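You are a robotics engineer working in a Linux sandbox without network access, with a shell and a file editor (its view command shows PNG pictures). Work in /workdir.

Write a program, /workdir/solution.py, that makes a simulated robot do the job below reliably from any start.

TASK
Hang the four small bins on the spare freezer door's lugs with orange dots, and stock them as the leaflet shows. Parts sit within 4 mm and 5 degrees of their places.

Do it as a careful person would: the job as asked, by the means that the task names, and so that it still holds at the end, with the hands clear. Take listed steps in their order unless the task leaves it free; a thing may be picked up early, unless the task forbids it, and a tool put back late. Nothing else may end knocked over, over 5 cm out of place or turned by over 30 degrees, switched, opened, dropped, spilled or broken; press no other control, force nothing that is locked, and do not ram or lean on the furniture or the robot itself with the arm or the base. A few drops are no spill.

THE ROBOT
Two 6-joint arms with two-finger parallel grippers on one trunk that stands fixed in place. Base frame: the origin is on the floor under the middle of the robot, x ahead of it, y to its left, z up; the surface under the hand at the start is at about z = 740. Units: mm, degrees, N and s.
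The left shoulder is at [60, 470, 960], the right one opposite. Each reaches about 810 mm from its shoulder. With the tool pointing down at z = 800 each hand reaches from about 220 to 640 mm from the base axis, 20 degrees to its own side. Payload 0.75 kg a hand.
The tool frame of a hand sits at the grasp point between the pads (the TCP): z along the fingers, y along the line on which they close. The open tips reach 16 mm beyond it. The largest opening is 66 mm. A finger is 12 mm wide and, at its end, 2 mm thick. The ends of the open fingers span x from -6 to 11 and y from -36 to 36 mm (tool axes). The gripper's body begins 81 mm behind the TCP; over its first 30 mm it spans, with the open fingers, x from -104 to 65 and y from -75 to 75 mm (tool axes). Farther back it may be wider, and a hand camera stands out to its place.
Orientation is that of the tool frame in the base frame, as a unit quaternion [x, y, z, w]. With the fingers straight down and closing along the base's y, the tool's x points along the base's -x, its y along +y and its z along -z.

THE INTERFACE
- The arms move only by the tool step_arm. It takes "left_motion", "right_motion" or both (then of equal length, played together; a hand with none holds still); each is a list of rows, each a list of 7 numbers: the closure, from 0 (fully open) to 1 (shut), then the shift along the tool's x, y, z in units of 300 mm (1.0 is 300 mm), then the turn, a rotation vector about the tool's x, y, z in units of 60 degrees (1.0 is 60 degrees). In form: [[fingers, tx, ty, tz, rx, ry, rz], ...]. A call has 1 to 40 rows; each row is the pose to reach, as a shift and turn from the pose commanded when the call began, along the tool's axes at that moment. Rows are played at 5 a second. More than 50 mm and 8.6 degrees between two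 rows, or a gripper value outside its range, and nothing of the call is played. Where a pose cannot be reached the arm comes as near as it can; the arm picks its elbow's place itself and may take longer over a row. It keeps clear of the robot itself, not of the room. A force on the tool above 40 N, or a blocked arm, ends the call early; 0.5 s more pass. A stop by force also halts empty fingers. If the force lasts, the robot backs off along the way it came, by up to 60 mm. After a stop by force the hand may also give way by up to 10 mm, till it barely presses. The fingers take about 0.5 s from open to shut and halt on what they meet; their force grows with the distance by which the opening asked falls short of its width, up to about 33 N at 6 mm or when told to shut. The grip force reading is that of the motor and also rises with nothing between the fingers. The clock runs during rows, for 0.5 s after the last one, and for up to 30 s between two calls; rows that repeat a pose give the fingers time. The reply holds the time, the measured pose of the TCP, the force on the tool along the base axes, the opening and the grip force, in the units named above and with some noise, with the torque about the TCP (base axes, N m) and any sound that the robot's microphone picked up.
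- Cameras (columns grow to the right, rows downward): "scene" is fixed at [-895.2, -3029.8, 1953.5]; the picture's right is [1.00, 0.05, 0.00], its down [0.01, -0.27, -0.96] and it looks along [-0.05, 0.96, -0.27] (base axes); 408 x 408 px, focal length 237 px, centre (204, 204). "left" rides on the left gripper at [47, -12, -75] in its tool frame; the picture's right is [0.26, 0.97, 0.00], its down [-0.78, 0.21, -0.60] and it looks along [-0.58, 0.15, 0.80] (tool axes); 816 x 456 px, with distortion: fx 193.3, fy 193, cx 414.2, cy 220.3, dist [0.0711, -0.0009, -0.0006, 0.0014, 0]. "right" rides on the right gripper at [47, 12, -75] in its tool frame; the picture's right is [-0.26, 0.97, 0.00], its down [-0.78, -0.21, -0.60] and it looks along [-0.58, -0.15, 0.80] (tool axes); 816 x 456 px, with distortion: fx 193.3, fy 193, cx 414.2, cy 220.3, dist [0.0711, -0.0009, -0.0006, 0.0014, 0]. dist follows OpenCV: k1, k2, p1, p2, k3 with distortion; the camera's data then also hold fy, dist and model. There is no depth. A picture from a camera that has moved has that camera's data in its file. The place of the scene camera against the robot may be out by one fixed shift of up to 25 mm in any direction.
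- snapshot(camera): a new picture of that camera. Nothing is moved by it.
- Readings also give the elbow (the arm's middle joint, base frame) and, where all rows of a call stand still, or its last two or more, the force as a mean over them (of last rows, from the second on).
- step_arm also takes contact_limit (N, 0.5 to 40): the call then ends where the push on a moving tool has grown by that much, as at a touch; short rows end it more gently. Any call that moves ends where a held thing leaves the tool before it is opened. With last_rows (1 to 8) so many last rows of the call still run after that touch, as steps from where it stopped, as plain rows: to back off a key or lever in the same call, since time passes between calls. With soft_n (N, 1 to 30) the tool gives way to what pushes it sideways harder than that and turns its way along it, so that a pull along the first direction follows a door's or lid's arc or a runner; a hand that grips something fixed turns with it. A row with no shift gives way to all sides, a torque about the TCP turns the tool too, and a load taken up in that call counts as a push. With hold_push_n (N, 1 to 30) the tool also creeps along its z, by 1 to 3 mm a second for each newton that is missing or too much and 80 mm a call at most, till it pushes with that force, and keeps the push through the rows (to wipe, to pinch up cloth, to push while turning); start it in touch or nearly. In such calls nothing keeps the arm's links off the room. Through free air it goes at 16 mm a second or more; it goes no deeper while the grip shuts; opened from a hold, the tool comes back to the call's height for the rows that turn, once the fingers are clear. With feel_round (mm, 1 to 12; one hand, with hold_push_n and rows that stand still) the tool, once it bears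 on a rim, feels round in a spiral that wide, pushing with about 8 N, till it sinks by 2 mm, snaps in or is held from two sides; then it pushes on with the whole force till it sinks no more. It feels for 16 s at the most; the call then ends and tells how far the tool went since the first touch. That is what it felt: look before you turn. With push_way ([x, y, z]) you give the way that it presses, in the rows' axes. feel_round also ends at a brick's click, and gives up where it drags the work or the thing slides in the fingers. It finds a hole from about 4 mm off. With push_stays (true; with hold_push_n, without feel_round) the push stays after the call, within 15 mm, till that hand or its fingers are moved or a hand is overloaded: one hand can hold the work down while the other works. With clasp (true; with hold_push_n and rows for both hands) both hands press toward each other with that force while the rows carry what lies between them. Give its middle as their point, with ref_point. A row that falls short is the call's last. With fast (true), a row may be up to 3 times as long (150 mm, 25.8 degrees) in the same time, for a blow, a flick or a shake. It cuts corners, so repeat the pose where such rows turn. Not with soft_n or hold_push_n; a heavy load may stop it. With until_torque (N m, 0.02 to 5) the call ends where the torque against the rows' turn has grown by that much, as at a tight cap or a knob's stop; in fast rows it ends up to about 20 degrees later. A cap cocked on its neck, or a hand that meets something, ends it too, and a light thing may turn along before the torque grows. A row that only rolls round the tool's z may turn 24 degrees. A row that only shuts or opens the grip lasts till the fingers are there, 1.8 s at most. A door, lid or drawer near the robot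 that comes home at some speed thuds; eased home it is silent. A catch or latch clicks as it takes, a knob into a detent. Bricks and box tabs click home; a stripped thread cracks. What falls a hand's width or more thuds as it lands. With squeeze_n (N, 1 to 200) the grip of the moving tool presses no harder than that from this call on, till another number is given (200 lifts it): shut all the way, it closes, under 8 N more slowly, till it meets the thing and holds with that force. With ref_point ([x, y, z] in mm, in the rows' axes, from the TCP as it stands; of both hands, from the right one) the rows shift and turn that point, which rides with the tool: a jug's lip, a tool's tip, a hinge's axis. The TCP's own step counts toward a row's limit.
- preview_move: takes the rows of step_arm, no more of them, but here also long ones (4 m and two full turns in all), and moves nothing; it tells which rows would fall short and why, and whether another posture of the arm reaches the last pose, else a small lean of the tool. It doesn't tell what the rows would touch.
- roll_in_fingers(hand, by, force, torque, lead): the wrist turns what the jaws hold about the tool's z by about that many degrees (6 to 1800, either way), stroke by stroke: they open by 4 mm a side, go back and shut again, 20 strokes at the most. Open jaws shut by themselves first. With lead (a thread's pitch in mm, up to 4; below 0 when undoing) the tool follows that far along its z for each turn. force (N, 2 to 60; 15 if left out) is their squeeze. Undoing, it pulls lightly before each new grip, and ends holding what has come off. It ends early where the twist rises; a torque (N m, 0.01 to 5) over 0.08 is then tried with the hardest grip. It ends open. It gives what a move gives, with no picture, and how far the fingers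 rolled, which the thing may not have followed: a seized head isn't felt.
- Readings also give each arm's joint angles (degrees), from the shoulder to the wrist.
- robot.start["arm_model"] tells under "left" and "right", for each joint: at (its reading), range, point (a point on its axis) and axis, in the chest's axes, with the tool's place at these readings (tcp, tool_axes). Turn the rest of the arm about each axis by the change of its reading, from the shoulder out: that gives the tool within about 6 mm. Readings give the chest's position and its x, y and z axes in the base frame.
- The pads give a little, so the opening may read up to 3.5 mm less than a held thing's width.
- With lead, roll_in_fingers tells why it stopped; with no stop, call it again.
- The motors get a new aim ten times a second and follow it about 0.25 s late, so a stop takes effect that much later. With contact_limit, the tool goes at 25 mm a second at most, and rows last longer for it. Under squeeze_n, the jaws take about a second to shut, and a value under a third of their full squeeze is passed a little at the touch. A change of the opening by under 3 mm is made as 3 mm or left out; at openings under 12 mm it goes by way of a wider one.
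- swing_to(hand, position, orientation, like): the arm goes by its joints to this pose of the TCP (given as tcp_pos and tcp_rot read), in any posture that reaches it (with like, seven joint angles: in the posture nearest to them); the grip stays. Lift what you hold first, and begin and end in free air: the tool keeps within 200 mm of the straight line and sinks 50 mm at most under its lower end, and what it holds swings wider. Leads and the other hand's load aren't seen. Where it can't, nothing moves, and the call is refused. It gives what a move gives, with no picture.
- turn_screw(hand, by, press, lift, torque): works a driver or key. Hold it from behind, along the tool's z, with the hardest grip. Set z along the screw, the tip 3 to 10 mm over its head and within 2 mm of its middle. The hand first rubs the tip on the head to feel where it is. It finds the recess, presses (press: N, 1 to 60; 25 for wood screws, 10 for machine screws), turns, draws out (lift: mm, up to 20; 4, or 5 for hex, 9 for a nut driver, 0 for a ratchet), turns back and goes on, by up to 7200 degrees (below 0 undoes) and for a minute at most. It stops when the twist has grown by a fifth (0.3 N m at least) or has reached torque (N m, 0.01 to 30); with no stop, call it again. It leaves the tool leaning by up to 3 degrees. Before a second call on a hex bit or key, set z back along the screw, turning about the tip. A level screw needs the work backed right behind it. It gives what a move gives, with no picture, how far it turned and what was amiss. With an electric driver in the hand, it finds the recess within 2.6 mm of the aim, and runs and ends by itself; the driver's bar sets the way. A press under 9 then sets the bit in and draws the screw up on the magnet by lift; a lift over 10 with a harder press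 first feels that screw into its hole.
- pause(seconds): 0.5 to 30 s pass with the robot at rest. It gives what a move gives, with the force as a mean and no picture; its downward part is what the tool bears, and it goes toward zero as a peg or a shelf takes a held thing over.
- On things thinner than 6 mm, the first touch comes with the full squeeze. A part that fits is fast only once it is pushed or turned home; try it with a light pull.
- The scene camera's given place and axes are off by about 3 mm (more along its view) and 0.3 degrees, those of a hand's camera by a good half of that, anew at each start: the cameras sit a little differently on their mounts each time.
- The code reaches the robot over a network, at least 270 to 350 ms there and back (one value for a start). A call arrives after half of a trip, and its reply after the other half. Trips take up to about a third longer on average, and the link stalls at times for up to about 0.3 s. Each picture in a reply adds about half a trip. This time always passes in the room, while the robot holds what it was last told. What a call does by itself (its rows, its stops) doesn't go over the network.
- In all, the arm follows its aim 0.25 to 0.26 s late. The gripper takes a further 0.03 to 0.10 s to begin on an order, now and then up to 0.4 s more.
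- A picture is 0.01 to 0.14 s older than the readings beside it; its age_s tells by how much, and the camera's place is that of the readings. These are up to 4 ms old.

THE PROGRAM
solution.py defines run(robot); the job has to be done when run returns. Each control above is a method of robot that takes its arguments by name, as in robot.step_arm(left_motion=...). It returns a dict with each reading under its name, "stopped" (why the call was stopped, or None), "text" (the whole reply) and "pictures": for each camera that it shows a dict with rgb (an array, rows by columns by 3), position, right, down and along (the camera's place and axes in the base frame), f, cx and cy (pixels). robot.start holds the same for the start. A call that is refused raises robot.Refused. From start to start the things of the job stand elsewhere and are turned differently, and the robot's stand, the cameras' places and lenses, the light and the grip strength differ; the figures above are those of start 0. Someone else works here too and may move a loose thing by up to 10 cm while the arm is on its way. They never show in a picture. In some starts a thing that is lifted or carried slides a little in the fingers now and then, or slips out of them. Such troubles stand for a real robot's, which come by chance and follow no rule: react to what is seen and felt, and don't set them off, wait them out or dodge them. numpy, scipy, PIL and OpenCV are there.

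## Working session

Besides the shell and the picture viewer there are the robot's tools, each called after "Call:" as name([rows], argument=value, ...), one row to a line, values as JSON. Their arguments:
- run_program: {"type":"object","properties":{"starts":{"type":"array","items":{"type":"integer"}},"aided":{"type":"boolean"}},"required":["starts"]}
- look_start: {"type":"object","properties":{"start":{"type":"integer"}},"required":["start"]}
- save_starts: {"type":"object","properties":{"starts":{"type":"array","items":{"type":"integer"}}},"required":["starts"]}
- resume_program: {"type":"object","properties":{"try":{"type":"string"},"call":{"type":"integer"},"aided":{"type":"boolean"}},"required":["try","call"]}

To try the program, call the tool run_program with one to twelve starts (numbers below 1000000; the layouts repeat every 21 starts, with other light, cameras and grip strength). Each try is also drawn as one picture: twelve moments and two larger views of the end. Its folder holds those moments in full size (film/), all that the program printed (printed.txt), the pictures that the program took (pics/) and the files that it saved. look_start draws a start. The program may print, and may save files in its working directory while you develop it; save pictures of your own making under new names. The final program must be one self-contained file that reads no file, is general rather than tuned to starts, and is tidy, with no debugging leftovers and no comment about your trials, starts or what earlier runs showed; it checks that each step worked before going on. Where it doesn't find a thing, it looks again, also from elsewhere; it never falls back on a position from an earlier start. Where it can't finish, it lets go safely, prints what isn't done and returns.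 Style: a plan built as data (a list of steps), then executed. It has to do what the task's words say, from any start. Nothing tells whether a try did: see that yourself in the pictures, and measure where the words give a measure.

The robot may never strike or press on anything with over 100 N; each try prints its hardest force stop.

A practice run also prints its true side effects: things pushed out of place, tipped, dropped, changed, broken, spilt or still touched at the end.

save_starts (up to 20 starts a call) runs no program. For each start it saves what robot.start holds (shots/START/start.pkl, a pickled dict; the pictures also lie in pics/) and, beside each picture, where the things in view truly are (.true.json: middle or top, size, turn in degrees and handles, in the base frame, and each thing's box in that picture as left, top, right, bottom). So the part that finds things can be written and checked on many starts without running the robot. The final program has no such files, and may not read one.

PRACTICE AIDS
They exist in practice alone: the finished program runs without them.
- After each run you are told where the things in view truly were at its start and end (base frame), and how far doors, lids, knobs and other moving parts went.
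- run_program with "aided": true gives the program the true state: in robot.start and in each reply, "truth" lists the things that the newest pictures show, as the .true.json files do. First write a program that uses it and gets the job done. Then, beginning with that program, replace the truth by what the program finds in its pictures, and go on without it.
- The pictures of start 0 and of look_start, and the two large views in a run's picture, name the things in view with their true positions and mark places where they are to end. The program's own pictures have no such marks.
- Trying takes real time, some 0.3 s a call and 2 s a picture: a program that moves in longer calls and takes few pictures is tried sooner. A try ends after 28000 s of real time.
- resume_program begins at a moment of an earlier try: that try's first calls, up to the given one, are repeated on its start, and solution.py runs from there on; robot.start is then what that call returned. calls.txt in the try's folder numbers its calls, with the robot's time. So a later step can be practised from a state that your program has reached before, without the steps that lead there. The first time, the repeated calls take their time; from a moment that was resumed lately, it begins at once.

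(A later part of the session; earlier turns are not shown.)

Call:
run_program(starts=[32,33,34,35,36,37,39,40,43,45,46,47], aided=true)

```text
start 32: the program ran to its end; ended at 1414 s after 600 calls; force stops 0; side effects: none; picture: runs/049_start32/film.png
truly, at the start (base frame, mm): small door bin middle [397.0, 451.0, 774.0], turned -90.0 degrees; small door bin middle [397.0, 239.0, 774.0], turned -90.0 degrees; small door bin middle [503.0, 451.0, 774.0], turned -90.0 degrees; small door bin middle [503.0, 239.0, 774.0], turned -90.0 degrees; peach nectar can middle [399.0, 35.0, 793.0], turned -110.0 degrees; peach nectar can middle [399.0, -49.0, 793.0], turned -85.0 degrees; peach nectar can middle [382.0, -139.0, 793.0], turned -137.0 degrees; lemon ice carton middle [496.0, -239.0, 790.0], turned -126.0 degrees; freeze pop box middle [499.0, -35.0, 793.0], turned -88.0 degrees; blue t-shirt middle [490.0, -495.0, 779.0], its own corners (two of the hem, then the upper outer ends) [[409.0, -490.0, 746.0], [485.0, -472.0, 745.0], [506.0, -593.0, 745.0], [429.0, -422.0, 747.0]], the middle of its top edge [582.0, -548.0, 746.0], 17% lying open; white tub middle [481.0, -505.0, 777.0], turned -90.0 degrees
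truly, at the end (base frame, mm): small door bin middle [628.0, 9.0, 1047.0], turned -90.0 degrees; small door bin middle [628.0, 8.0, 867.0], turned -90.0 degrees; small door bin middle [629.0, 224.0, 1002.0], turned -90.0 degrees; small door bin middle [629.0, 223.0, 822.0], turned -90.0 degrees; peach nectar can middle [630.0, 280.0, 845.0], turned -74.0 degrees; peach nectar can middle [630.0, 223.0, 845.0], turned -42.0 degrees; peach nectar can middle [631.0, 167.0, 845.0], turned -113.0 degrees; lemon ice carton middle [628.0, -35.0, 887.0], turned 89.0 degrees; lemon ice carton middle [629.0, 51.0, 887.0], turned -90.0 degrees; freeze pop box middle [629.0, 221.0, 1025.0], turned -89.0 degrees; blue t-shirt middle [490.0, -495.0, 779.0], its own corners (two of the hem, then the upper outer ends) [[409.0, -490.0, 746.0], [485.0, -472.0, 745.0], [506.0, -593.0, 745.0], [429.0, -422.0, 747.0]], the middle of its top edge [582.0, -548.0, 746.0], 17% lying open; white tub middle [481.0, -505.0, 777.0], turned -90.0 degrees; bin tray middle [451.0, 345.0, 747.0], turned -90.0 degrees

start 33: the program ran to its end; ended at 1941 s after 795 calls; force stops 0; side effects: none; picture: runs/049_start33/film.png
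truly, at the start (base frame, mm): small door bin middle [395.0, 442.0, 774.0], turned -90.0 degrees; small door bin middle [393.0, 230.0, 774.0], turned -90.0 degrees; small door bin middle [501.0, 441.0, 774.0], turned -90.0 degrees; small door bin middle [499.0, 229.0, 774.0], turned -90.0 degrees; peach nectar can middle [400.0, 16.0, 793.0], turned -168.0 degrees; peach nectar can middle [382.0, -78.0, 793.0], turned -90.0 degrees; peach nectar can middle [633.0, -237.0, 789.0], turned -174.0 degrees; lemon ice carton middle [378.0, -217.0, 790.0], turned 159.0 degrees; lemon ice carton middle [462.0, -268.0, 790.0], turned 75.0 degrees; freeze pop box middle [483.0, -73.0, 793.0], turned -93.0 degrees; blue t-shirt middle [490.0, -495.0, 779.0], its own corners (two of the hem, then the upper outer ends) [[409.0, -490.0, 746.0], [485.0, -472.0, 745.0], [506.0, -593.0, 745.0], [429.0, -422.0, 747.0]], the middle of its top edge [582.0, -548.0, 746.0], 17% lying open; white tub middle [481.0, -505.0, 777.0], turned -90.0 degrees
truly, at the end (base frame, mm): small door bin middle [627.0, 221.0, 1002.0], turned -90.0 degrees; small door bin middle [627.0, 7.0, 867.0], turned -90.0 degrees; small door bin middle [627.0, 9.0, 1047.0], turned -90.0 degrees; small door bin middle [627.0, 224.0, 822.0], turned -90.0 degrees; peach nectar can middle [627.0, 281.0, 845.0], turned -140.0 degrees; peach nectar can middle [628.0, 223.0, 845.0], turned -23.0 degrees; peach nectar can middle [625.0, 167.0, 845.0], turned 173.0 degrees; lemon ice carton middle [627.0, -31.0, 887.0], turned -90.0 degrees; lemon ice carton middle [629.0, 51.0, 887.0], turned 91.0 degrees; freeze pop box middle [628.0, 221.0, 1025.0], turned -90.0 degrees; blue t-shirt middle [490.0, -495.0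, 779.0], its own corners (two of the hem, then the upper outer ends) [[409.0, -490.0, 746.0], [485.0, -472.0, 745.0], [506.0, -593.0, 745.0], [429.0, -422.0, 747.0]], the middle of its top edge [582.0, -548.0, 746.0], 17% lying open; white tub middle [481.0, -505.0, 777.0], turned -90.0 degrees; bin tray middle [448.0, 335.0, 747.0], turned -90.0 degrees
truly, parts that move: white pizza box left side turns from 90 (shut) to 0 (open) degrees: 0 at the start, 0 to 0 on the way, 0 at the end

start 34: the program ran to its end; ended at 1548 s after 654 calls; force stops 0; side effects: none; picture: runs/049_start34/film.png
truly, at the start (base frame, mm): small door bin middle [397.0, 451.0, 774.0], turned -90.0 degrees; small door bin middle [397.0, 239.0, 774.0], turned -90.0 degrees; small door bin middle [503.0, 451.0, 774.0], turned -90.0 degrees; small door bin middle [503.0, 239.0, 774.0], turned -90.0 degrees; peach nectar can middle [395.0, 33.0, 793.0], turned -110.0 degrees; peach nectar can middle [395.0, -51.0, 793.0], turned -85.0 degrees; peach nectar can middle [395.0, -135.0, 793.0], turned -60.0 degrees; lemon ice carton middle [411.0, -230.0, 790.0], turned -87.0 degrees; lemon ice carton middle [501.0, -237.0, 790.0], turned -162.0 degrees; freeze pop box middle [495.0, -37.0, 793.0], turned -88.0 degrees; blue t-shirt middle [490.0, -495.0, 779.0], its own corners (two of the hem, then the upper outer ends) [[409.0, -490.0, 746.0], [485.0, -472.0, 745.0], [506.0, -593.0, 745.0], [429.0, -422.0, 747.0]], the middle of its top edge [582.0, -548.0, 746.0], 17% lying open; white tub middle [481.0, -505.0, 777.0], turned -90.0 degrees
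truly, at the end (base frame, mm): small door bin middle [628.0, 7.0, 1047.0], turned -90.0 degrees; small door bin middle [627.0, 7.0, 867.0], turned -90.0 degrees; small door bin middle [627.0, 222.0, 1002.0], turned -90.0 degrees; small door bin middle [627.0, 223.0, 822.0], turned -90.0 degrees; peach nectar can middle [629.0, 222.0, 845.0], turned -39.0 degrees; peach nectar can middle [626.0, 166.0, 845.0], turned -37.0 degrees; lemon ice carton middle [630.0, -34.0, 887.0], turned -90.0 degrees; lemon ice carton middle [627.0, 52.0, 887.0], turned -89.0 degrees; freeze pop box middle [628.0, 222.0, 1025.0], turned -90.0 degrees; blue t-shirt middle [490.0, -495.0, 779.0], its own corners (two of the hem, then the upper outer ends) [[409.0, -490.0, 746.0], [485.0, -472.0, 745.0], [506.0, -593.0, 745.0], [429.0, -422.0, 747.0]], the middle of its top edge [582.0, -548.0, 746.0], 17% lying open; white tub middle [481.0, -505.0, 777.0], turned -90.0 degrees; bin tray middle [451.0, 345.0, 747.0], turned -90.0 degrees

start 35: the program ran to its end; ended at 1436 s after 584 calls; force stops 0; side effects: none; picture: runs/049_start35/film.png
truly, at the start (base frame, mm): small door bin middle [397.0, 451.0, 774.0], turned -90.0 degrees; small door bin middle [397.0, 239.0, 774.0], turned -90.0 degrees; small door bin middle [503.0, 451.0, 774.0], turned -90.0 degrees; small door bin middle [503.0, 239.0, 774.0], turned -90.0 degrees; peach nectar can middle [397.0, 22.0, 793.0], turned -110.0 degrees; peach nectar can middle [397.0, -62.0, 793.0], turned -85.0 degrees; peach nectar can middle [380.0, -143.0, 793.0], turned 97.0 degrees; lemon ice carton middle [397.0, -246.0, 790.0], turned -87.0 degrees; lemon ice carton middle [497.0, -222.0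, 790.0], turned -92.0 degrees; freeze pop box middle [497.0, -48.0, 793.0], turned -88.0 degrees; blue t-shirt middle [490.0, -495.0, 779.0], its own corners (two of the hem, then the upper outer ends) [[409.0, -490.0, 746.0], [485.0, -472.0, 745.0], [506.0, -593.0, 745.0], [429.0, -422.0, 747.0]], the middle of its top edge [582.0, -548.0, 746.0], 17% lying open; white tub middle [481.0, -505.0, 777.0], turned -90.0 degrees
truly, at the end (base frame, mm): small door bin middle [627.0, 8.0, 1047.0], turned -90.0 degrees; small door bin middle [627.0, 7.0, 867.0], turned -90.0 degrees; small door bin middle [627.0, 223.0, 1002.0], turned -90.0 degrees; small door bin middle [627.0, 221.0, 822.0], turned -90.0 degrees; peach nectar can middle [627.0, 278.0, 845.0], turned -72.0 degrees; peach nectar can middle [628.0, 221.0, 845.0], turned -36.0 degrees; peach nectar can middle [626.0, 167.0, 845.0], turned 126.0 degrees; lemon ice carton middle [630.0, -33.0, 887.0], turned -91.0 degrees; lemon ice carton middle [628.0, 51.0, 887.0], turned -90.0 degrees; freeze pop box middle [627.0, 223.0, 1025.0], turned -90.0 degrees; blue t-shirt middle [490.0, -495.0, 779.0], its own corners (two of the hem, then the upper outer ends) [[409.0, -490.0, 746.0], [485.0, -472.0, 745.0], [506.0, -593.0, 745.0], [429.0, -422.0, 747.0]], the middle of its top edge [582.0, -548.0, 746.0], 17% lying open; white tub middle [481.0, -505.0, 777.0], turned -90.0 degrees; bin tray middle [451.0, 345.0, 747.0], turned -90.0 degrees

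start 36: the program ran to its end; ended at 1549 s after 622 calls; force stops 0; side effects: none; picture: runs/049_start36/film.png
truly, at the start (base frame, mm): small door bin middle [397.0, 451.0, 774.0], turned -90.0 degrees; small door bin middle [397.0, 239.0, 774.0], turned -90.0 degrees; small door bin middle [503.0, 451.0, 774.0], turned -90.0 degrees; small door bin middle [503.0, 239.0, 774.0], turned -90.0 degrees; peach nectar can middle [397.0, 37.0, 793.0], turned 97.0 degrees; peach nectar can middle [386.0, -56.0, 793.0], turned -84.0 degrees; lemon ice carton middle [421.0, -236.0, 790.0], turned 93.0 degrees; lemon ice carton middle [488.0, -214.0, 790.0], turned -91.0 degrees; freeze pop box middle [486.0, -40.0, 793.0], turned -87.0 degrees; blue t-shirt middle [490.0, -495.0, 779.0], its own corners (two of the hem, then the upper outer ends) [[409.0, -490.0, 746.0], [485.0, -472.0, 745.0], [506.0, -593.0, 745.0], [429.0, -422.0, 747.0]], the middle of its top edge [582.0, -548.0, 746.0], 17% lying open; white tub middle [481.0, -505.0, 777.0], turned -90.0 degrees
truly, at the end (base frame, mm): small door bin middle [627.0, 8.0, 1047.0], turned -90.0 degrees; small door bin middle [627.0, 8.0, 867.0], turned -90.0 degrees; small door bin middle [627.0, 222.0, 1002.0], turned -90.0 degrees; small door bin middle [627.0, 224.0, 822.0], turned -90.0 degrees; peach nectar can middle [629.0, 280.0, 845.0], turned 126.0 degrees; peach nectar can middle [625.0, 225.0, 845.0], turned -19.0 degrees; peach nectar can middle [626.0, 166.0, 845.0], turned 139.0 degrees; lemon ice carton middle [629.0, -33.0, 887.0], turned 89.0 degrees; lemon ice carton middle [627.0, 51.0, 887.0], turned 91.0 degrees; freeze pop box middle [627.0, 224.0,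 1025.0], turned -90.0 degrees; blue t-shirt middle [490.0, -495.0, 779.0], its own corners (two of the hem, then the upper outer ends) [[409.0, -490.0, 746.0], [485.0, -472.0, 745.0], [506.0, -593.0, 745.0], [429.0, -422.0, 747.0]], the middle of its top edge [582.0, -548.0, 746.0], 17% lying open; white tub middle [481.0, -505.0, 777.0], turned -90.0 degrees; bin tray middle [451.0, 345.0, 747.0], turned -90.0 degrees
truly, parts that move: white pizza box left side turns from 90 (shut) to 0 (open) degrees: 0 at the start, 0 to 0 on the way, 0 at the end

start 37: the program ran to its end; ended at 1335 s after 559 calls; force stops 0; side effects: none; picture: runs/049_start37/film.png
truly, at the start (base frame, mm): small door bin middle [391.0, 443.0, 774.0], turned -89.0 degrees; small door bin middle [394.0, 231.0, 774.0], turned -89.0 degrees; small door bin middle [497.0, 445.0, 774.0], turned -89.0 degrees; small door bin middle [500.0, 233.0, 774.0], turned -89.0 degrees; peach nectar can middle [429.0, 34.0, 793.0], turned -173.0 degrees; peach nectar can middle [399.0, -49.0, 793.0], turned -85.0 degrees; peach nectar can middle [499.0, -242.0, 793.0], turned 113.0 degrees; lemon ice carton middle [389.0, -233.0, 790.0], turned 84.0 degrees; lemon ice carton middle [616.0, -211.0, 786.0], turned -44.0 degrees; freeze pop box middle [499.0, -35.0, 793.0], turned -88.0 degrees; blue t-shirt middle [490.0, -495.0, 779.0], its own corners (two of the hem, then the upper outer ends) [[409.0, -490.0, 746.0], [485.0, -472.0, 745.0], [506.0, -593.0, 745.0], [429.0, -422.0, 747.0]], the middle of its top edge [582.0, -548.0, 746.0], 17% lying open; white tub middle [481.0, -505.0, 777.0], turned -90.0 degrees
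truly, at the end (base frame, mm): small door bin middle [628.0, 8.0, 1047.0], turned -90.0 degrees; small door bin middle [627.0, 7.0, 867.0], turned -90.0 degrees; small door bin middle [627.0, 222.0, 1002.0], turned -90.0 degrees; small door bin middle [627.0, 224.0, 822.0], turned -90.0 degrees; peach nectar can middle [628.0, 223.0, 845.0], turned -150.0 degrees; peach nectar can middle [626.0, 168.0, 845.0], turned 155.0 degrees; lemon ice carton middle [628.0, 51.0, 887.0], turned 91.0 degrees; lemon ice carton middle [627.0, -34.0, 887.0], turned -90.0 degrees; freeze pop box middle [627.0, 222.0, 1025.0], turned -90.0 degrees; blue t-shirt middle [490.0, -495.0, 779.0], its own corners (two of the hem, then the upper outer ends) [[409.0, -490.0, 746.0], [485.0, -472.0, 745.0], [506.0, -593.0, 745.0], [429.0, -422.0, 747.0]], the middle of its top edge [582.0, -548.0, 746.0], 17% lying open; white tub middle [481.0, -505.0, 777.0], turned -90.0 degrees; bin tray middle [446.0, 338.0, 747.0], turned -89.0 degrees

start 39: the program ran to its end; ended at 1667 s after 725 calls; force stops 0; side effects: none; picture: runs/049_start39/film.png
truly, at the start (base frame, mm): small door bin middle [397.0, 451.0, 774.0], turned -90.0 degrees; small door bin middle [397.0, 239.0, 774.0], turned -90.0 degrees; small door bin middle [503.0, 451.0, 774.0], turned -90.0 degrees; small door bin middle [503.0, 239.0, 774.0], turned -90.0 degrees; peach nectar can middle [394.0, 16.0, 793.0], turned -109.0 degrees; peach nectar can middle [395.0, -68.0, 793.0], turned -84.0 degrees; peach nectar can middle [377.0, -147.0, 793.0], turned 117.0 degrees; lemon ice carton middle [397.0, -252.0, 790.0], turned -86.0 degrees; lemon ice carton middle [491.0, -196.0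, 790.0], turned -63.0 degrees; freeze pop box middle [495.0, -53.0, 793.0], turned -87.0 degrees; blue t-shirt middle [490.0, -495.0, 779.0], its own corners (two of the hem, then the upper outer ends) [[409.0, -490.0, 746.0], [485.0, -472.0, 745.0], [506.0, -593.0, 745.0], [429.0, -422.0, 747.0]], the middle of its top edge [582.0, -548.0, 746.0], 17% lying open; white tub middle [481.0, -505.0, 777.0], turned -90.0 degrees
truly, at the end (base frame, mm): small door bin middle [628.0, 9.0, 1047.0], turned -90.0 degrees; small door bin middle [627.0, 7.0, 867.0], turned -90.0 degrees; small door bin middle [627.0, 222.0, 1002.0], turned -90.0 degrees; small door bin middle [627.0, 222.0, 822.0], turned -90.0 degrees; peach nectar can middle [627.0, 223.0, 845.0], turned -29.0 degrees; peach nectar can middle [628.0, 166.0, 845.0], turned 152.0 degrees; lemon ice carton middle [629.0, -33.0, 887.0], turned -92.0 degrees; lemon ice carton middle [628.0, 50.0, 887.0], turned -89.0 degrees; freeze pop box middle [627.0, 221.0, 1025.0], turned -90.0 degrees; blue t-shirt middle [490.0, -495.0, 779.0], its own corners (two of the hem, then the upper outer ends) [[409.0, -490.0, 746.0], [485.0, -472.0, 745.0], [506.0, -593.0, 745.0], [429.0, -422.0, 747.0]], the middle of its top edge [582.0, -548.0, 746.0], 17% lying open; white tub middle [481.0, -505.0, 777.0], turned -90.0 degrees; bin tray middle [451.0, 345.0, 747.0], turned -90.0 degrees
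truly, parts that move: white pizza box left side turns from 90 (shut) to 0 (open) degrees: 0 at the start, 0 to 0 on the way, 0 at the end

start 40: the program ran to its end; ended at 1372 s after 577 calls; force stops 0; side effects: none; picture: runs/049_start40/film.png
truly, at the start (base frame, mm): small door bin middle [397.0, 451.0, 774.0], turned -90.0 degrees; small door bin middle [397.0, 239.0, 774.0], turned -90.0 degrees; small door bin middle [503.0, 451.0, 774.0], turned -90.0 degrees; small door bin middle [503.0, 239.0, 774.0], turned -90.0 degrees; peach nectar can middle [396.0, 27.0, 793.0], turned 92.0 degrees; peach nectar can middle [384.0, -57.0, 793.0], turned -84.0 degrees; peach nectar can middle [385.0, -141.0, 793.0], turned -59.0 degrees; lemon ice carton middle [386.0, -241.0, 790.0], turned -86.0 degrees; freeze pop box middle [484.0, -41.0, 793.0], turned -87.0 degrees; blue t-shirt middle [490.0, -495.0, 779.0], its own corners (two of the hem, then the upper outer ends) [[409.0, -490.0, 746.0], [485.0, -472.0, 745.0], [506.0, -593.0, 745.0], [429.0, -422.0, 747.0]], the middle of its top edge [582.0, -548.0, 746.0], 17% lying open; white tub middle [481.0, -505.0, 777.0], turned -90.0 degrees
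truly, at the end (base frame, mm): small door bin middle [627.0, 8.0, 1047.0], turned -90.0 degrees; small door bin middle [627.0, 7.0, 867.0], turned -90.0 degrees; small door bin middle [627.0, 221.0, 1002.0], turned -90.0 degrees; small door bin middle [627.0, 222.0, 822.0], turned -90.0 degrees; peach nectar can middle [628.0, 223.0, 845.0], turned 111.0 degrees; peach nectar can middle [627.0, 280.0, 845.0], turned -39.0 degrees; peach nectar can middle [629.0, 164.0, 845.0], turned -31.0 degrees; lemon ice carton middle [628.0, 50.0, 887.0], turned -90.0 degrees; lemon ice carton middle [628.0, -34.0, 887.0], turned 90.0 degrees; freeze pop box middle [628.0, 222.0, 1025.0], turned -90.0 degrees; blue t-shirt middle [490.0, -495.0, 779.0], its own corners (two of the hem, then the upper outer ends) [[409.0, -490.0, 746.0], [485.0, -472.0, 745.0], [506.0, -593.0, 745.0], [429.0, -422.0, 747.0]], the middle of its top edge [582.0, -548.0, 746.0], 17% lying open; white tub middle [481.0, -505.0, 777.0], turned -90.0 degrees; bin tray middle [451.0, 345.0, 747.0], turned -90.0 degrees

start 43: the program ran to its end; ended at 1664 s after 669 calls; force stops 0; side effects: none; picture: runs/049_start43/film.png
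truly, at the start (base frame, mm): small door bin middle [397.0, 451.0, 774.0], turned -90.0 degrees; small door bin middle [397.0, 239.0, 774.0], turned -90.0 degrees; small door bin middle [503.0, 451.0, 774.0], turned -90.0 degrees; small door bin middle [503.0, 239.0, 774.0], turned -90.0 degrees; peach nectar can middle [399.0, 35.0, 793.0], turned -110.0 degrees; peach nectar can middle [399.0, -49.0, 793.0], turned -85.0 degrees; peach nectar can middle [399.0, -133.0, 793.0], turned -60.0 degrees; lemon ice carton middle [399.0, -233.0, 790.0], turned -87.0 degrees; lemon ice carton middle [484.0, -243.0, 790.0], turned 25.0 degrees; freeze pop box middle [499.0, -35.0, 793.0], turned -88.0 degrees; blue t-shirt middle [490.0, -495.0, 779.0], its own corners (two of the hem, then the upper outer ends) [[409.0, -490.0, 746.0], [485.0, -472.0, 745.0], [506.0, -593.0, 745.0], [429.0, -422.0, 747.0]], the middle of its top edge [582.0, -548.0, 746.0], 17% lying open; white tub middle [481.0, -505.0, 777.0], turned -90.0 degrees
truly, at the end (base frame, mm): small door bin middle [628.0, 222.0, 1002.0], turned -90.0 degrees; small door bin middle [628.0, 7.0, 867.0], turned -90.0 degrees; small door bin middle [628.0, 8.0, 1047.0], turned -90.0 degrees; small door bin middle [628.0, 224.0, 822.0], turned -90.0 degrees; peach nectar can middle [629.0, 281.0, 845.0], turned -77.0 degrees; peach nectar can middle [628.0, 223.0, 845.0], turned -41.0 degrees; peach nectar can middle [626.0, 168.0, 845.0], turned -39.0 degrees; lemon ice carton middle [628.0, -32.0, 887.0], turned -90.0 degrees; lemon ice carton middle [627.0, 51.0, 887.0], turned 91.0 degrees; freeze pop box middle [629.0, 223.0, 1025.0], turned -90.0 degrees; blue t-shirt middle [490.0, -495.0, 779.0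], its own corners (two of the hem, then the upper outer ends) [[409.0, -490.0, 746.0], [485.0, -472.0, 745.0], [506.0, -593.0, 745.0], [429.0, -422.0, 747.0]], the middle of its top edge [582.0, -548.0, 746.0], 17% lying open; white tub middle [481.0, -505.0, 777.0], turned -90.0 degrees; bin tray middle [451.0, 345.0, 747.0], turned -90.0 degrees

start 45: the program ran to its end; ended at 1227 s after 504 calls; force stops 0; side effects: none; picture: runs/049_start45/film.png
truly, at the start (base frame, mm): small door bin middle [397.0, 451.0, 774.0], turned -90.0 degrees; small door bin middle [397.0, 239.0, 774.0], turned -90.0 degrees; small door bin middle [503.0, 451.0, 774.0], turned -90.0 degrees; small door bin middle [503.0, 239.0, 774.0], turned -90.0 degrees; peach nectar can middle [416.0, 29.0, 793.0], turned 111.0 degrees; peach nectar can middle [391.0, -63.0, 793.0], turned -84.0 degrees; peach nectar can middle [376.0, -161.0, 793.0], turned -92.0 degrees; lemon ice carton middle [395.0, -247.0, 790.0], turned -86.0 degrees; lemon ice carton middle [488.0, -201.0, 790.0], turned 5.0 degrees; freeze pop box middle [491.0, -46.0, 793.0], turned -87.0 degrees; blue t-shirt middle [490.0, -495.0, 779.0], its own corners (two of the hem, then the upper outer ends) [[409.0, -490.0, 746.0], [485.0, -472.0, 745.0], [506.0, -593.0, 745.0], [429.0, -422.0, 747.0]], the middle of its top edge [582.0, -548.0, 746.0], 17% lying open; white tub middle [481.0, -505.0, 777.0], turned -90.0 degrees
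truly, at the end (base frame, mm): small door bin middle [628.0, 8.0, 1047.0], turned -90.0 degrees; small door bin middle [627.0, 7.0, 867.0], turned -90.0 degrees; small door bin middle [627.0, 221.0, 1002.0], turned -90.0 degrees; small door bin middle [627.0, 224.0, 822.0], turned -90.0 degrees; peach nectar can middle [628.0, 223.0, 845.0], turned 136.0 degrees; peach nectar can middle [628.0, 168.0, 845.0], turned -75.0 degrees; lemon ice carton middle [629.0, -34.0, 887.0], turned -89.0 degrees; lemon ice carton middle [629.0, 50.0, 887.0], turned 89.0 degrees; freeze pop box middle [631.0, 222.0, 1025.0], turned -90.0 degrees; blue t-shirt middle [490.0, -495.0, 779.0], its own corners (two of the hem, then the upper outer ends) [[409.0, -490.0, 746.0], [485.0, -472.0, 745.0], [506.0, -593.0, 745.0], [429.0, -422.0, 747.0]], the middle of its top edge [582.0, -548.0, 746.0], 17% lying open; white tub middle [481.0, -505.0, 777.0], turned -90.0 degrees; bin tray middle [451.0, 345.0, 747.0], turned -90.0 degrees
truly, parts that move: white pizza box left side turns from 90 (shut) to 0 (open) degrees: 0 at the start, 0 to 0 on the way, 0 at the end

start 46: the program ran to its end; ended at 1666 s after 692 calls; force stops 0; side effects: none; picture: runs/049_start46/film.png
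truly, at the start (base frame, mm): small door bin middle [397.0, 451.0, 774.0], turned -90.0 degrees; small door bin middle [397.0, 239.0, 774.0], turned -90.0 degrees; small door bin middle [503.0, 451.0, 774.0], turned -90.0 degrees; small door bin middle [503.0, 239.0, 774.0], turned -90.0 degrees; peach nectar can middle [399.0, 35.0, 793.0], turned -110.0 degrees; peach nectar can middle [399.0, -49.0, 793.0], turned -85.0 degrees; peach nectar can middle [426.0, -127.0, 793.0], turned 5.0 degrees; lemon ice carton middle [399.0, -233.0, 790.0], turned -87.0 degrees; lemon ice carton middle [611.0, -202.0, 786.0], turned -120.0 degrees; freeze pop box middle [499.0, -35.0, 793.0], turned -88.0 degrees; blue t-shirt middle [490.0, -495.0, 779.0], its own corners (two of the hem, then the upper outer ends) [[409.0, -490.0, 746.0], [485.0, -472.0, 745.0], [506.0, -593.0, 745.0], [429.0, -422.0, 747.0]], the middle of its top edge [582.0, -548.0, 746.0], 17% lying open; white tub middle [481.0, -505.0, 777.0], turned -90.0 degrees
truly, at the end (base frame, mm): small door bin middle [628.0, 8.0, 1047.0], turned -90.0 degrees; small door bin middle [628.0, 8.0, 867.0], turned -90.0 degrees; small door bin middle [628.0, 222.0, 1002.0], turned -90.0 degrees; small door bin middle [628.0, 222.0, 822.0], turned -90.0 degrees; peach nectar can middle [628.0, 278.0, 845.0], turned -83.0 degrees; peach nectar can middle [628.0, 221.0, 845.0], turned -40.0 degrees; peach nectar can middle [629.0, 167.0, 845.0], turned 33.0 degrees; lemon ice carton middle [627.0, 50.0, 887.0], turned -90.0 degrees; lemon ice carton middle [627.0, -36.0, 887.0], turned -91.0 degrees; freeze pop box middle [628.0, 224.0, 1025.0], turned -89.0 degrees; blue t-shirt middle [490.0, -495.0, 779.0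], its own corners (two of the hem, then the upper outer ends) [[409.0, -490.0, 746.0], [485.0, -472.0, 745.0], [506.0, -593.0, 745.0], [429.0, -422.0, 747.0]], the middle of its top edge [582.0, -548.0, 746.0], 17% lying open; white tub middle [481.0, -505.0, 777.0], turned -90.0 degrees; bin tray middle [451.0, 345.0, 747.0], turned -90.0 degrees
truly, parts that move: white pizza box left side turns from 90 (shut) to 0 (open) degrees: 0 at the start, 0 to 0 on the way, 0 at the end

start 47: the program ran to its end; ended at 1764 s after 684 calls; force stops 0; side effects: none; picture: runs/049_start47/film.png
truly, at the start (base frame, mm): small door bin middle [397.0, 451.0, 774.0], turned -90.0 degrees; small door bin middle [397.0, 239.0, 774.0], turned -90.0 degrees; small door bin middle [503.0, 451.0, 774.0], turned -90.0 degrees; small door bin middle [503.0, 239.0, 774.0], turned -90.0 degrees; peach nectar can middle [399.0, 35.0, 793.0], turned -110.0 degrees; peach nectar can middle [399.0, -49.0, 793.0], turned -85.0 degrees; peach nectar can middle [380.0, -145.0, 793.0], turned 156.0 degrees; lemon ice carton middle [399.0, -233.0, 790.0], turned -87.0 degrees; lemon ice carton middle [508.0, -202.0, 790.0], turned -98.0 degrees; freeze pop box middle [499.0, -35.0, 793.0], turned -88.0 degrees; blue t-shirt middle [490.0, -495.0, 779.0], its own corners (two of the hem, then the upper outer ends) [[409.0, -490.0, 746.0], [485.0, -472.0, 745.0], [506.0, -593.0, 745.0], [429.0, -422.0, 747.0]], the middle of its top edge [582.0, -548.0, 746.0], 17% lying open; white tub middle [481.0, -505.0, 777.0], turned -90.0 degrees
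truly, at the end (base frame, mm): small door bin middle [627.0, 8.0, 1047.0], turned -90.0 degrees; small door bin middle [627.0, 8.0, 867.0], turned -90.0 degrees; small door bin middle [627.0, 223.0, 1002.0], turned -90.0 degrees; small door bin middle [627.0, 222.0, 822.0], turned -90.0 degrees; peach nectar can middle [627.0, 279.0, 845.0], turned -70.0 degrees; peach nectar can middle [627.0, 223.0, 845.0], turned -42.0 degrees; peach nectar can middle [626.0, 166.0, 845.0], turned 175.0 degrees; lemon ice carton middle [628.0, -35.0, 887.0], turned -90.0 degrees; lemon ice carton middle [628.0, 51.0, 887.0], turned -90.0 degrees; freeze pop box middle [629.0, 224.0, 1025.0], turned -90.0 degrees; blue t-shirt middle [490.0, -495.0, 779.0], its own corners (two of the hem, then the upper outer ends) [[409.0, -490.0, 746.0], [485.0, -472.0, 745.0], [506.0, -593.0, 745.0], [429.0, -422.0, 747.0]], the middle of its top edge [582.0, -548.0, 746.0], 17% lying open; white tub middle [481.0, -505.0, 777.0], turned -90.0 degrees; bin tray middle [451.0, 345.0, 747.0], turned -90.0 degrees
```

```bash
cd /workdir/dev; python3 fin.py 049; grep -h -E '^To |^Giv|^Not|^All|STOP|TEXT|Traceback' ../runs/049*/log.txt | sed 's/TEXT [0-9]*/TEXT/; s/row [0-9]*/row/' | cut -c1-170 | sort | uniq -c | sort -rn
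```

```text
 32 [+2 -0.5] [+0 -0.5] (+1.6 -0.5 a1.7 r3.4) (+1.6 -0.5 a1.7 r3.4) (+2.6 +0.5 a2.6 r4.5) (+0.6 +0.5 a0.8 r2.6) (-0.4 -1.5 a1.6 r1.7) [+2 +0.5] [+0 +0.5] (+0.6 -2.5 a2.6 r3.8)
 33 [-0 +0.5] [-0 -1.5] (-1.4 +0.5 a1.5 r0.4) (-0.4 -0.5 a0.6 r1.7) (-3.4 +0.5 a3.4 r1.6) (+0.6 +0.5 a0.8 r3.1) (-1.4 +2.5 a2.9 r4.0) [-0 -2.5] [-0 +0.5] (-0.4 -2.5 a2.5 r1.4)
 34 [-0 -0.5] [-0 -1.5] (-1.4 -1.5 a2.1 r1.1) (+0.6 -1.5 a1.6 r2.6) (-2.4 -0.5 a2.5 r0.6) (-1.4 +1.5 a2.1 r3.0) (+1.6 -0.5 a1.7 r3.5) [-0 -1.5] [+0 -1.5] (-0.4 -1.5 a1.6 r1.4)
 35 [-0 -2.5] [-0 -1.5] (-1.4 -2.5 a2.9 r0.4) (-0.4 -2.5 a2.5 r1.4) (-2.4 +0.5 a2.5 r3.1) (-0.4 +0.5 a0.6 r2.4) (+1.6 +0.5 a1.7 r3.9) [-0 -0.5] [-0 -0.5] (-1.4 -0.5 a1.5 r0.4)
 36 [-0 +0.5] [-0 -0.5] (+0.6 -0.5 a0.8 r2.6) (-3.4 +1.5 a3.7 r1.9) (-2.4 -0.5 a2.5 r1.2) (-1.4 +0.5 a1.5 r1.1) (+0.6 +0.5 a0.8 r2.6) [-0 -1.5] [-0 -0.5] (-1.4 +0.5 a1.5 r2.0)
 37 [-0 +0.5] [-0 -1.5] (+0.6 +1.5 a1.6 r2.6) (-0.4 -0.5 a0.6 r1.7) (-2.4 +1.5 a2.8 r1.2) (-0.4 +0.5 a0.6 r2.4) (-1.4 -0.5 a1.5 r1.1) [-0 -1.5] [+0 -0.5] (-1.4 -1.5 a2.1 r0.4)
 39 [-0 -1.5] [-0 -1.5] (-0.4 -0.5 a0.6 r1.7) (-1.4 -0.5 a1.5 r1.1) (-0.4 -0.5 a0.6 r1.7) (-0.4 -0.5 a0.6 r1.7) (+0.6 +0.5 a0.8 r3.1) [-0 -1.5] [+0 +0.5] (-1.4 -2.5 a2.9 r1.1)
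 40 [-0 -1.5] [-0 -1.5] (-1.4 -0.5 a1.5 r1.1) (-0.4 -0.5 a0.6 r1.7) (+0.6 -2.5 a2.6 r2.6) (-0.4 -0.5 a0.6 r1.7) (-0.4 -0.5 a0.6 r1.7) [-0 -2.5] [-0 -0.5] (-0.4 -1.5 a1.6 r1.7)
 43 [+0 +0.5] [+0 -1.5] (+0.6 +0.5 a0.8 r2.4) (-0.4 -0.5 a0.6 r1.7) (-2.4 +1.5 a2.8 r1.2) (-1.4 +0.5 a1.5 r2.0) (-0.4 +1.5 a1.6 r3.3) [+0 -1.5] [+0 -0.5] (+0.6 -0.5 a0.8 r2.6)
 45 [-0 +0.5] [-0 -1.5] (-0.4 +0.5 a0.6 r1.4) (-0.4 -0.5 a0.6 r1.7) (-0.4 +1.5 a1.6 r1.7) (+0.6 -0.5 a0.8 r2.6) (+0.6 -0.5 a0.8 r2.6) [-0 -2.5] [+0 -0.5] (+2.6 -1.5 a3.0 r4.5)
 46 [+0 -1.5] [+0 -0.5] (-0.4 -2.5 a2.5 r1.7) (-0.4 -2.5 a2.5 r1.7) (+0.6 +0.5 a0.8 r3.1) (-1.4 -0.5 a1.5 r0.4) (-1.4 -2.5 a2.9 r2.0) [+0 -1.5] [+0 -0.5] (-0.4 +0.5 a0.6 r2.4)
 47 [-0 -1.5] [-0 -0.5] (-1.4 -1.5 a2.1 r0.4) (-1.4 -0.5 a1.5 r1.1) (-2.4 -0.5 a2.5 r1.2) (-0.4 +0.5 a0.6 r1.7) (-0.4 -1.5 a1.6 r1.7) [-0 -0.5] [-0 -0.5] (+0.6 +0.5 a0.8 r2.6)
     12 All bins are hung and stocked.
      7 To stand the right carton in the lower right bin: no fingertip reaches the carton.
      1 To stand the right carton in the lower right bin: the carton is not where it should be.
      1 To stand the right can in the lower left bin: the can is not where it should be.
      1 To stand the left carton in the lower right bin: the right arm was stopped: stopped in row (right hand): the held thing left the tool; the commanded pose is now the measu
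      1 To stand the left carton in the lower right bin: the left arm was stopped: stopped in row (left hand): the held thing left the tool; the commanded pose is now the measure
      1 To stand the left carton in the lower right bin: the carton sits badly in the fingers.
      1 To hang the upper right bin: the fingers missed the bin.
      1 To hang the upper right bin: the bin sits badly in the fingers.
      1 To hang the upper right bin: the bin keeps sliding in the fingers.
      1 To hang the upper right bin: the bin has moved.
      1    TEXT ['stopped in row (right hand): the held thing left the tool; the commanded pose is now the measured one']
      1    TEXT ['stopped in row (left hand): the held thing left the tool; the commanded pose is now the measured one']
      1    STOP step_arm stopped in row (right hand): the held thing left the tool; the commanded pose is now the measured one
      1    STOP step_arm stopped in row (left hand): the held thing left the tool; the commanded pose is now the measured one
```

```bash
cd /workdir/dev; for r in ../runs/049*; do if grep -q -E '^To hang|not where' $r/log.txt; then echo "== $r"; grep -B7 -A7 -E '^To hang|not where' $r/log.txt | grep -v -E 'settle|route' | sed 's/ c0\.[0-9]*//; s/  */ /g' | cut -c1-140; fi; done
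```

```text
== ../runs/049_start33
 open true[629. 223. 845.] yaw67 tilt1/1 err[-0.2 0.1 1.4] dyaw0.0 tilt1.1 j3 64
 198 check true[629. 223. 845.] yaw67 tilt1/1 err[-0.1 0.8 0.4] dyaw0.0 tilt1.1 e0.61 n56 op62.0 d1.8
 198 check-nb true[629. 281. 845.] yaw-50 tilt1/1 err[-0.7 -0.9 0. ] dyaw0.0 tilt1.5 FAILED op62.0 
# stand the right can in the lower left bin t476 call198
 move right v10.4 from[ 633. -237.] hd-24 tcp[-1. 0. 86.] z[ 0.5 0. -0.9] x[-0.9 0. -0.5]
 WATCH 203 can [ 651. -181. 789.] -172.0 0 59
 203 pick true[ 651. -181. 789.] yaw-82 tilt0/0 err[-17.8 -55.9 0.2] dyaw0.0 tilt0.0 FAILED op65.7 
To stand the right can in the lower left bin: the can is not where it should be.
 find 7 views 10 things 11s
 move right v9.7 from[ 651. -181.] hd2 tcp[-4. 0. 85.] z[ 0.7 0. -0.7] x[-0.7 0. -0.7]
 225 pick true[ 651. -181. 789.] yaw-82 tilt0/0 err[-0.9 -0.2 0.5] dyaw0.0 tilt0.0 e0.87 n93 op65.7 d1.0
 229 pick true[ 651. -181. 789.] yaw-82 tilt0/0 err[-1.6 -0.5 0.7] dyaw0.0 tilt0.1 e0.84 n50 op65.7 d0.7
 237 pick true[ 650. -182. 815.] yaw-82 tilt0/0 err[-0.2 -0.7 -0.2] dyaw0.0 tilt1.0 e0.86 n39 op48.9 d1.0
== ../runs/049_start34
 move left v6.7 from[397. 451.] hd0 tcp[-13. -87. 57.] z[ 0.3 0. -1. ] x[1. 0. 0.3]
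 488 pick true[397. 451. 774.] yaw0 tilt0/0 err[-0.3 -0.6 -0.2] dyaw0.3 tilt0.0 e0.83 n110 op24.4 d1.0
 492 pick true[397. 450. 774.] yaw0 tilt0/0 err[-0.3 -0.5 -0.1] dyaw0.8 tilt0.0 e0.72 n55 op2.4 d0.9
 494 pick true[394. 450. 798.] yaw1 tilt1/2 err[ 0.1 -0.4 -0.1] dyaw1.1 tilt2.6 e0.69 n56 op2.4 d2.8
 497 carry true[438. 241. 806.] yaw19 tilt3/4 err[1.2 0.8 1. ] dyaw-1.0 tilt5.9 e0.78 n53 op2.4 d6.0
 499 carry true[440. 236. 806.] yaw20 tilt3/9 err[0.5 1.1 1.8] dyaw0.8 tilt4.2 e0.63 n54 op2.4 d4.0
 501 carry true[436. 240. 803.] yaw20 tilt1/4 err[1.2 0.2 1.1] dyaw-0.2 tilt3.6 e0.69 n53 op2.4 d3.7
To hang the upper right bin: the bin keeps sliding in the fingers.
 504 clear_hands true[439. 237. 819.] yaw20 tilt1/5 err[0.9 1. 2.6] dyaw-0.5 tilt2.7 e0.76 n53 op2.4 d0.9
 511 check true[438. 237. 774.] yaw21 tilt0/0 err[ 0.5 -1.1 0. ] dyaw0.1 tilt0.0 e0.82 n112 op18.4 d2.6
 find 7 views 10 things 8s
 move left v-12.3 from[439. 237.] hd21 tcp[-11. 87. 65.] z[ 0.9 0. -0.5] x[-0.5 0. -0.9]
 535 pick true[438. 237. 774.] yaw21 tilt0/0 err[-0.3 0.2 -0.6] dyaw-0.6 tilt0.0 e0.67 n185 op24.0 d1.7
 539 pick true[438. 238. 774.] yaw21 tilt0/0 err[-0.3 -0.2 -0.8] dyaw-0.7 tilt0.0 e0.68 n50 op2.4 d0.7
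 541 pick true[438. 240. 799.] yaw21 tilt1/2 err[-0.9 -0.4 -1.9] dyaw-0.1 tilt1.7 e0.69 n51 op2.4 d1.8
 544 carry true[ 576. 8. 1069.] yaw0 tilt2/3 err[ 0.2 -0.6 -2.3] dyaw0.3 tilt1.5 e0.67 n55 op2.4 d1.4
 550 hang true[ 622. 10. 1069.] yaw0 tilt3/5 err[ 0.1 -0. -3.1] dyaw0.1 tilt0.5 e0.71 n54 op2.4 d0.5
 562 check true[ 627. 8. 1053.] yaw0 tilt3/5 err[-8.3 0.6 0.6] dyaw3.9 tilt2.7 e0.60 n114 op12.4 d11.6
 move left v-8.8 from[620. 9.] hd4 tcp[-11. 87. 64.] z[ 0.8 0. -0.5] x[-0.5 0. -0.8]
 567 pick true[ 627. 8. 1053.] yaw0 tilt3/5 err[-0.2 0.7 -0.6] dyaw0.6 tilt3.7 e0.67 n202 op12.4 d8.2
To hang the upper right bin: the bin has moved.
 move left v-19.0 from[629. 9.] hd1 tcp[-11. 87. 64.] z[ 0.8 0. -0.5] x[-0.5 0. -0.8]
 572 pick true[ 627. 8. 1053.] yaw0 tilt3/5 err[-0.7 1.1 -0.7] dyaw0.2 tilt3.4 e0.57 n196 op12.4 d0.7
 578 pick true[ 627. 9. 1053.] yaw0 tilt3/5 err[-0.6 -0.2 -0.7] dyaw-0.4 tilt3.4 e0.72 n51 op2.4 d0.6
 580 pick true[ 626. 9. 1064.] yaw0 tilt3/8 err[-0.1 0.3 -0.4] dyaw-0.5 tilt3.1 e0.75 n52 op2.4 d0.7
 591 hang true[ 622. 9. 1072.] yaw1 tilt0/2 err[-0.5 -0.2 -0.8] dyaw-1.0 tilt0.4 e0.73 n52 op2.4 d0.2
== ../runs/049_start36
 469 pick true[397. 451. 774.] yaw0 tilt0/0 err[ 0.2 -0.4 -0.8] dyaw0.8 tilt0.1 e0.73 n57 op2.2 d0.6
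 471 pick true[396. 452. 798.] yaw0 tilt0/0 err[-0.7 -1.5 -1.9] dyaw1.6 tilt0.9 e0.73 n59 op2.2 d1.0
 474 carry true[468. 265. 807.] yaw19 tilt1/2 err[-1.1 -1.5 -3. ] dyaw1.7 tilt0.7 e0.73 n60 op2.2 d1.2
 481 check true[470. 264. 774.] yaw19 tilt0/0 err[ 0.2 -0.6 -0.4] dyaw0.0 tilt0.0 e0.86 n117 op18.2 d2.9
 move left v-12.2 from[470. 263.] hd19 tcp[-11. 87. 64.] z[ 0.8 0. -0.5] x[-0.5 0. -0.8]
 WATCH 487 bin [450. 331. 774.] -71.0 0 71
 487 pick true[450. 331. 774.] yaw19 tilt0/0 err[ 19.4 -67. 0.3] dyaw0.5 tilt0.0 e0.46 n213 op24.2 d1.2
To hang the upper right bin: the fingers missed the bin.
 WATCH 496 bin [449. 329. 774.] -71.0 0 68
 find 7 views 10 things 8s
 move left v11.4 from[450. 329.] hd19 tcp[-17. -87. 59.] z[ 0.6 0. -0.8] x[0.8 0. 0.6]
 514 pick true[449. 329. 774.] yaw19 tilt0/0 err[ 1.1 -0.2 -0.1] dyaw0.1 tilt0.0 e0.84 n135 op24.0 d1.2
 520 pick true[449. 329. 774.] yaw20 tilt0/0 err[0.4 0.2 0.4] dyaw-0.3 tilt0.1 e0.84 n61 op2.2 d0.9
 522 pick true[448. 330. 798.] yaw20 tilt1/3 err[ 0.3 -1. 0.5] dyaw0.2 tilt1.4 e0.84 n65 op2.2 d1.0
== ../runs/049_start43
 515 carry true[468. 263. 807.] yaw19 tilt0/1 err[-0.4 -1.1 -3. ] dyaw1.3 tilt0.8 e0.64 n50 op2.3 d0.6
 521 check true[466. 263. 774.] yaw19 tilt0/0 err[ 0.2 -0.6 -0.8] dyaw-0.1 tilt0.0 e0.86 n114 op18.2 d1.8
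 move left v-14.3 from[466. 262.] hd19 tcp[-11. 87. 65.] z[ 0.9 0. -0.5] x[-0.5 0. -0.9]
 527 pick true[466. 263. 774.] yaw19 tilt0/0 err[-0.4 -0.1 -0.7] dyaw-0.6 tilt0.0 e0.74 n189 op24.2 d0.8
 532 pick true[466. 263. 774.] yaw19 tilt0/0 err[ 0.2 0.1 -0.9] dyaw-0.8 tilt0.0 e0.75 n50 op2.1 d0.6
 534 pick true[464. 265. 796.] yaw18 tilt1/4 err[ 1.3 -0.1 -0.7] dyaw0.4 tilt1.1 e0.79 n50 op2.1 d1.0
 537 carry true[ 578. 9. 1062.] yaw0 tilt1/4 err[ 2.5 -0.2 3.8] dyaw-0.3 tilt4.2 e0.64 n52 op2.3 d4.1
To hang the upper right bin: the bin sits badly in the fingers.
 539 clear_hands true[ 578. 9. 1063.] yaw0 tilt1/5 err[ 1.6 -0.2 3.1] dyaw-0.6 tilt4.1 e0.77 n49 op2.3 d0.8
 546 check true[415. -63. 774.] yaw0 tilt0/0 err[ 0.6 0.5 -0.5] dyaw0.7 tilt0.0 e0.78 n118 op18.2 d1.3
 find 7 views 10 things 5s
 move left v-10.9 from[416. -62.] hd0 tcp[-11. 87. 65.] z[ 0.9 0. -0.5] x[-0.5 0. -0.9]
 570 pick true[415. -63. 774.] yaw0 tilt0/0 err[ 0.5 0.5 -0.7] dyaw0.5 tilt0.0 e0.70 n178 op23.9 d1.1
 575 pick true[415. -63. 774.] yaw0 tilt0/0 err[-0.2 1. -0.7] dyaw0.7 tilt0.1 e0.79 n50 op2.1 d0.8
 577 pick true[415. -62. 796.] yaw1 tilt1/2 err[-0.3 1.3 -1.1] dyaw-0.3 tilt1.2 e0.72 n50 op2.1 d1.0
== ../runs/049_start47
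 move right v-10.1 from[ 399. -233.] hd-177 tcp[-4. 12. 96.] z[ 0.2 0.4 -0.9] x[ 0.1 -0.9 -0.4]
 398 pick true[ 399. -233. 790.] yaw3 tilt0/0 err[-0.8 0.3 -0.1] dyaw-0.3 tilt0.0 e0.93 n85 op65.2 d0.5
 402 pick true[ 399. -233. 790.] yaw3 tilt0/0 err[-0.7 0.5 0.2] dyaw-0.0 tilt0.1 e0.82 n71 op65.2 d0.4
 411 pick true[ 399. -232. 813.] yaw3 tilt1/0 err[-0.5 0.5 0.6] dyaw0.3 tilt0.9 e0.86 n67 op43.0 d0.8
 WATCH 415 carton [570. -16. 959.] 109.0 43 21
 415 carry true[570. -16. 959.] yaw19 tilt43/25 err[-10.9 -18.5 -0.8] dyaw-19.1 tilt22.3 FAILED op40.4 
To stand the right carton in the lower right bin: the carton is not where it should be.
 WATCH 418 carton [ 568. -17. 1002.] 108.0 42 21
 418 clear_hands true[ 568. -17. 1002.] yaw18 tilt42/25 err[ 0.1 -6.5 3.4] dyaw-21.3 tilt41.3 e0.51 n46 op40.2 d21.7
 432 check true[432. -54. 790.] yaw3 tilt0/0 err[-0.7 -0. 0.2] dyaw-0.1 tilt0.0 e0.93 n58 op64.0 d7.9
 find 7 views 10 things 12s
 move right v-11.7 from[432. -54.] hd3 tcp[-4. 12. 96.] z[ 0.2 0.4 -0.9] x[ 0.1 -0.9 -0.4]
 454 pick true[432. -54. 790.] yaw3 tilt0/0 err[ 0. -0.2 0.5] dyaw-0.4 tilt0.0 e0.82 n90 op66.0 d0.4
```

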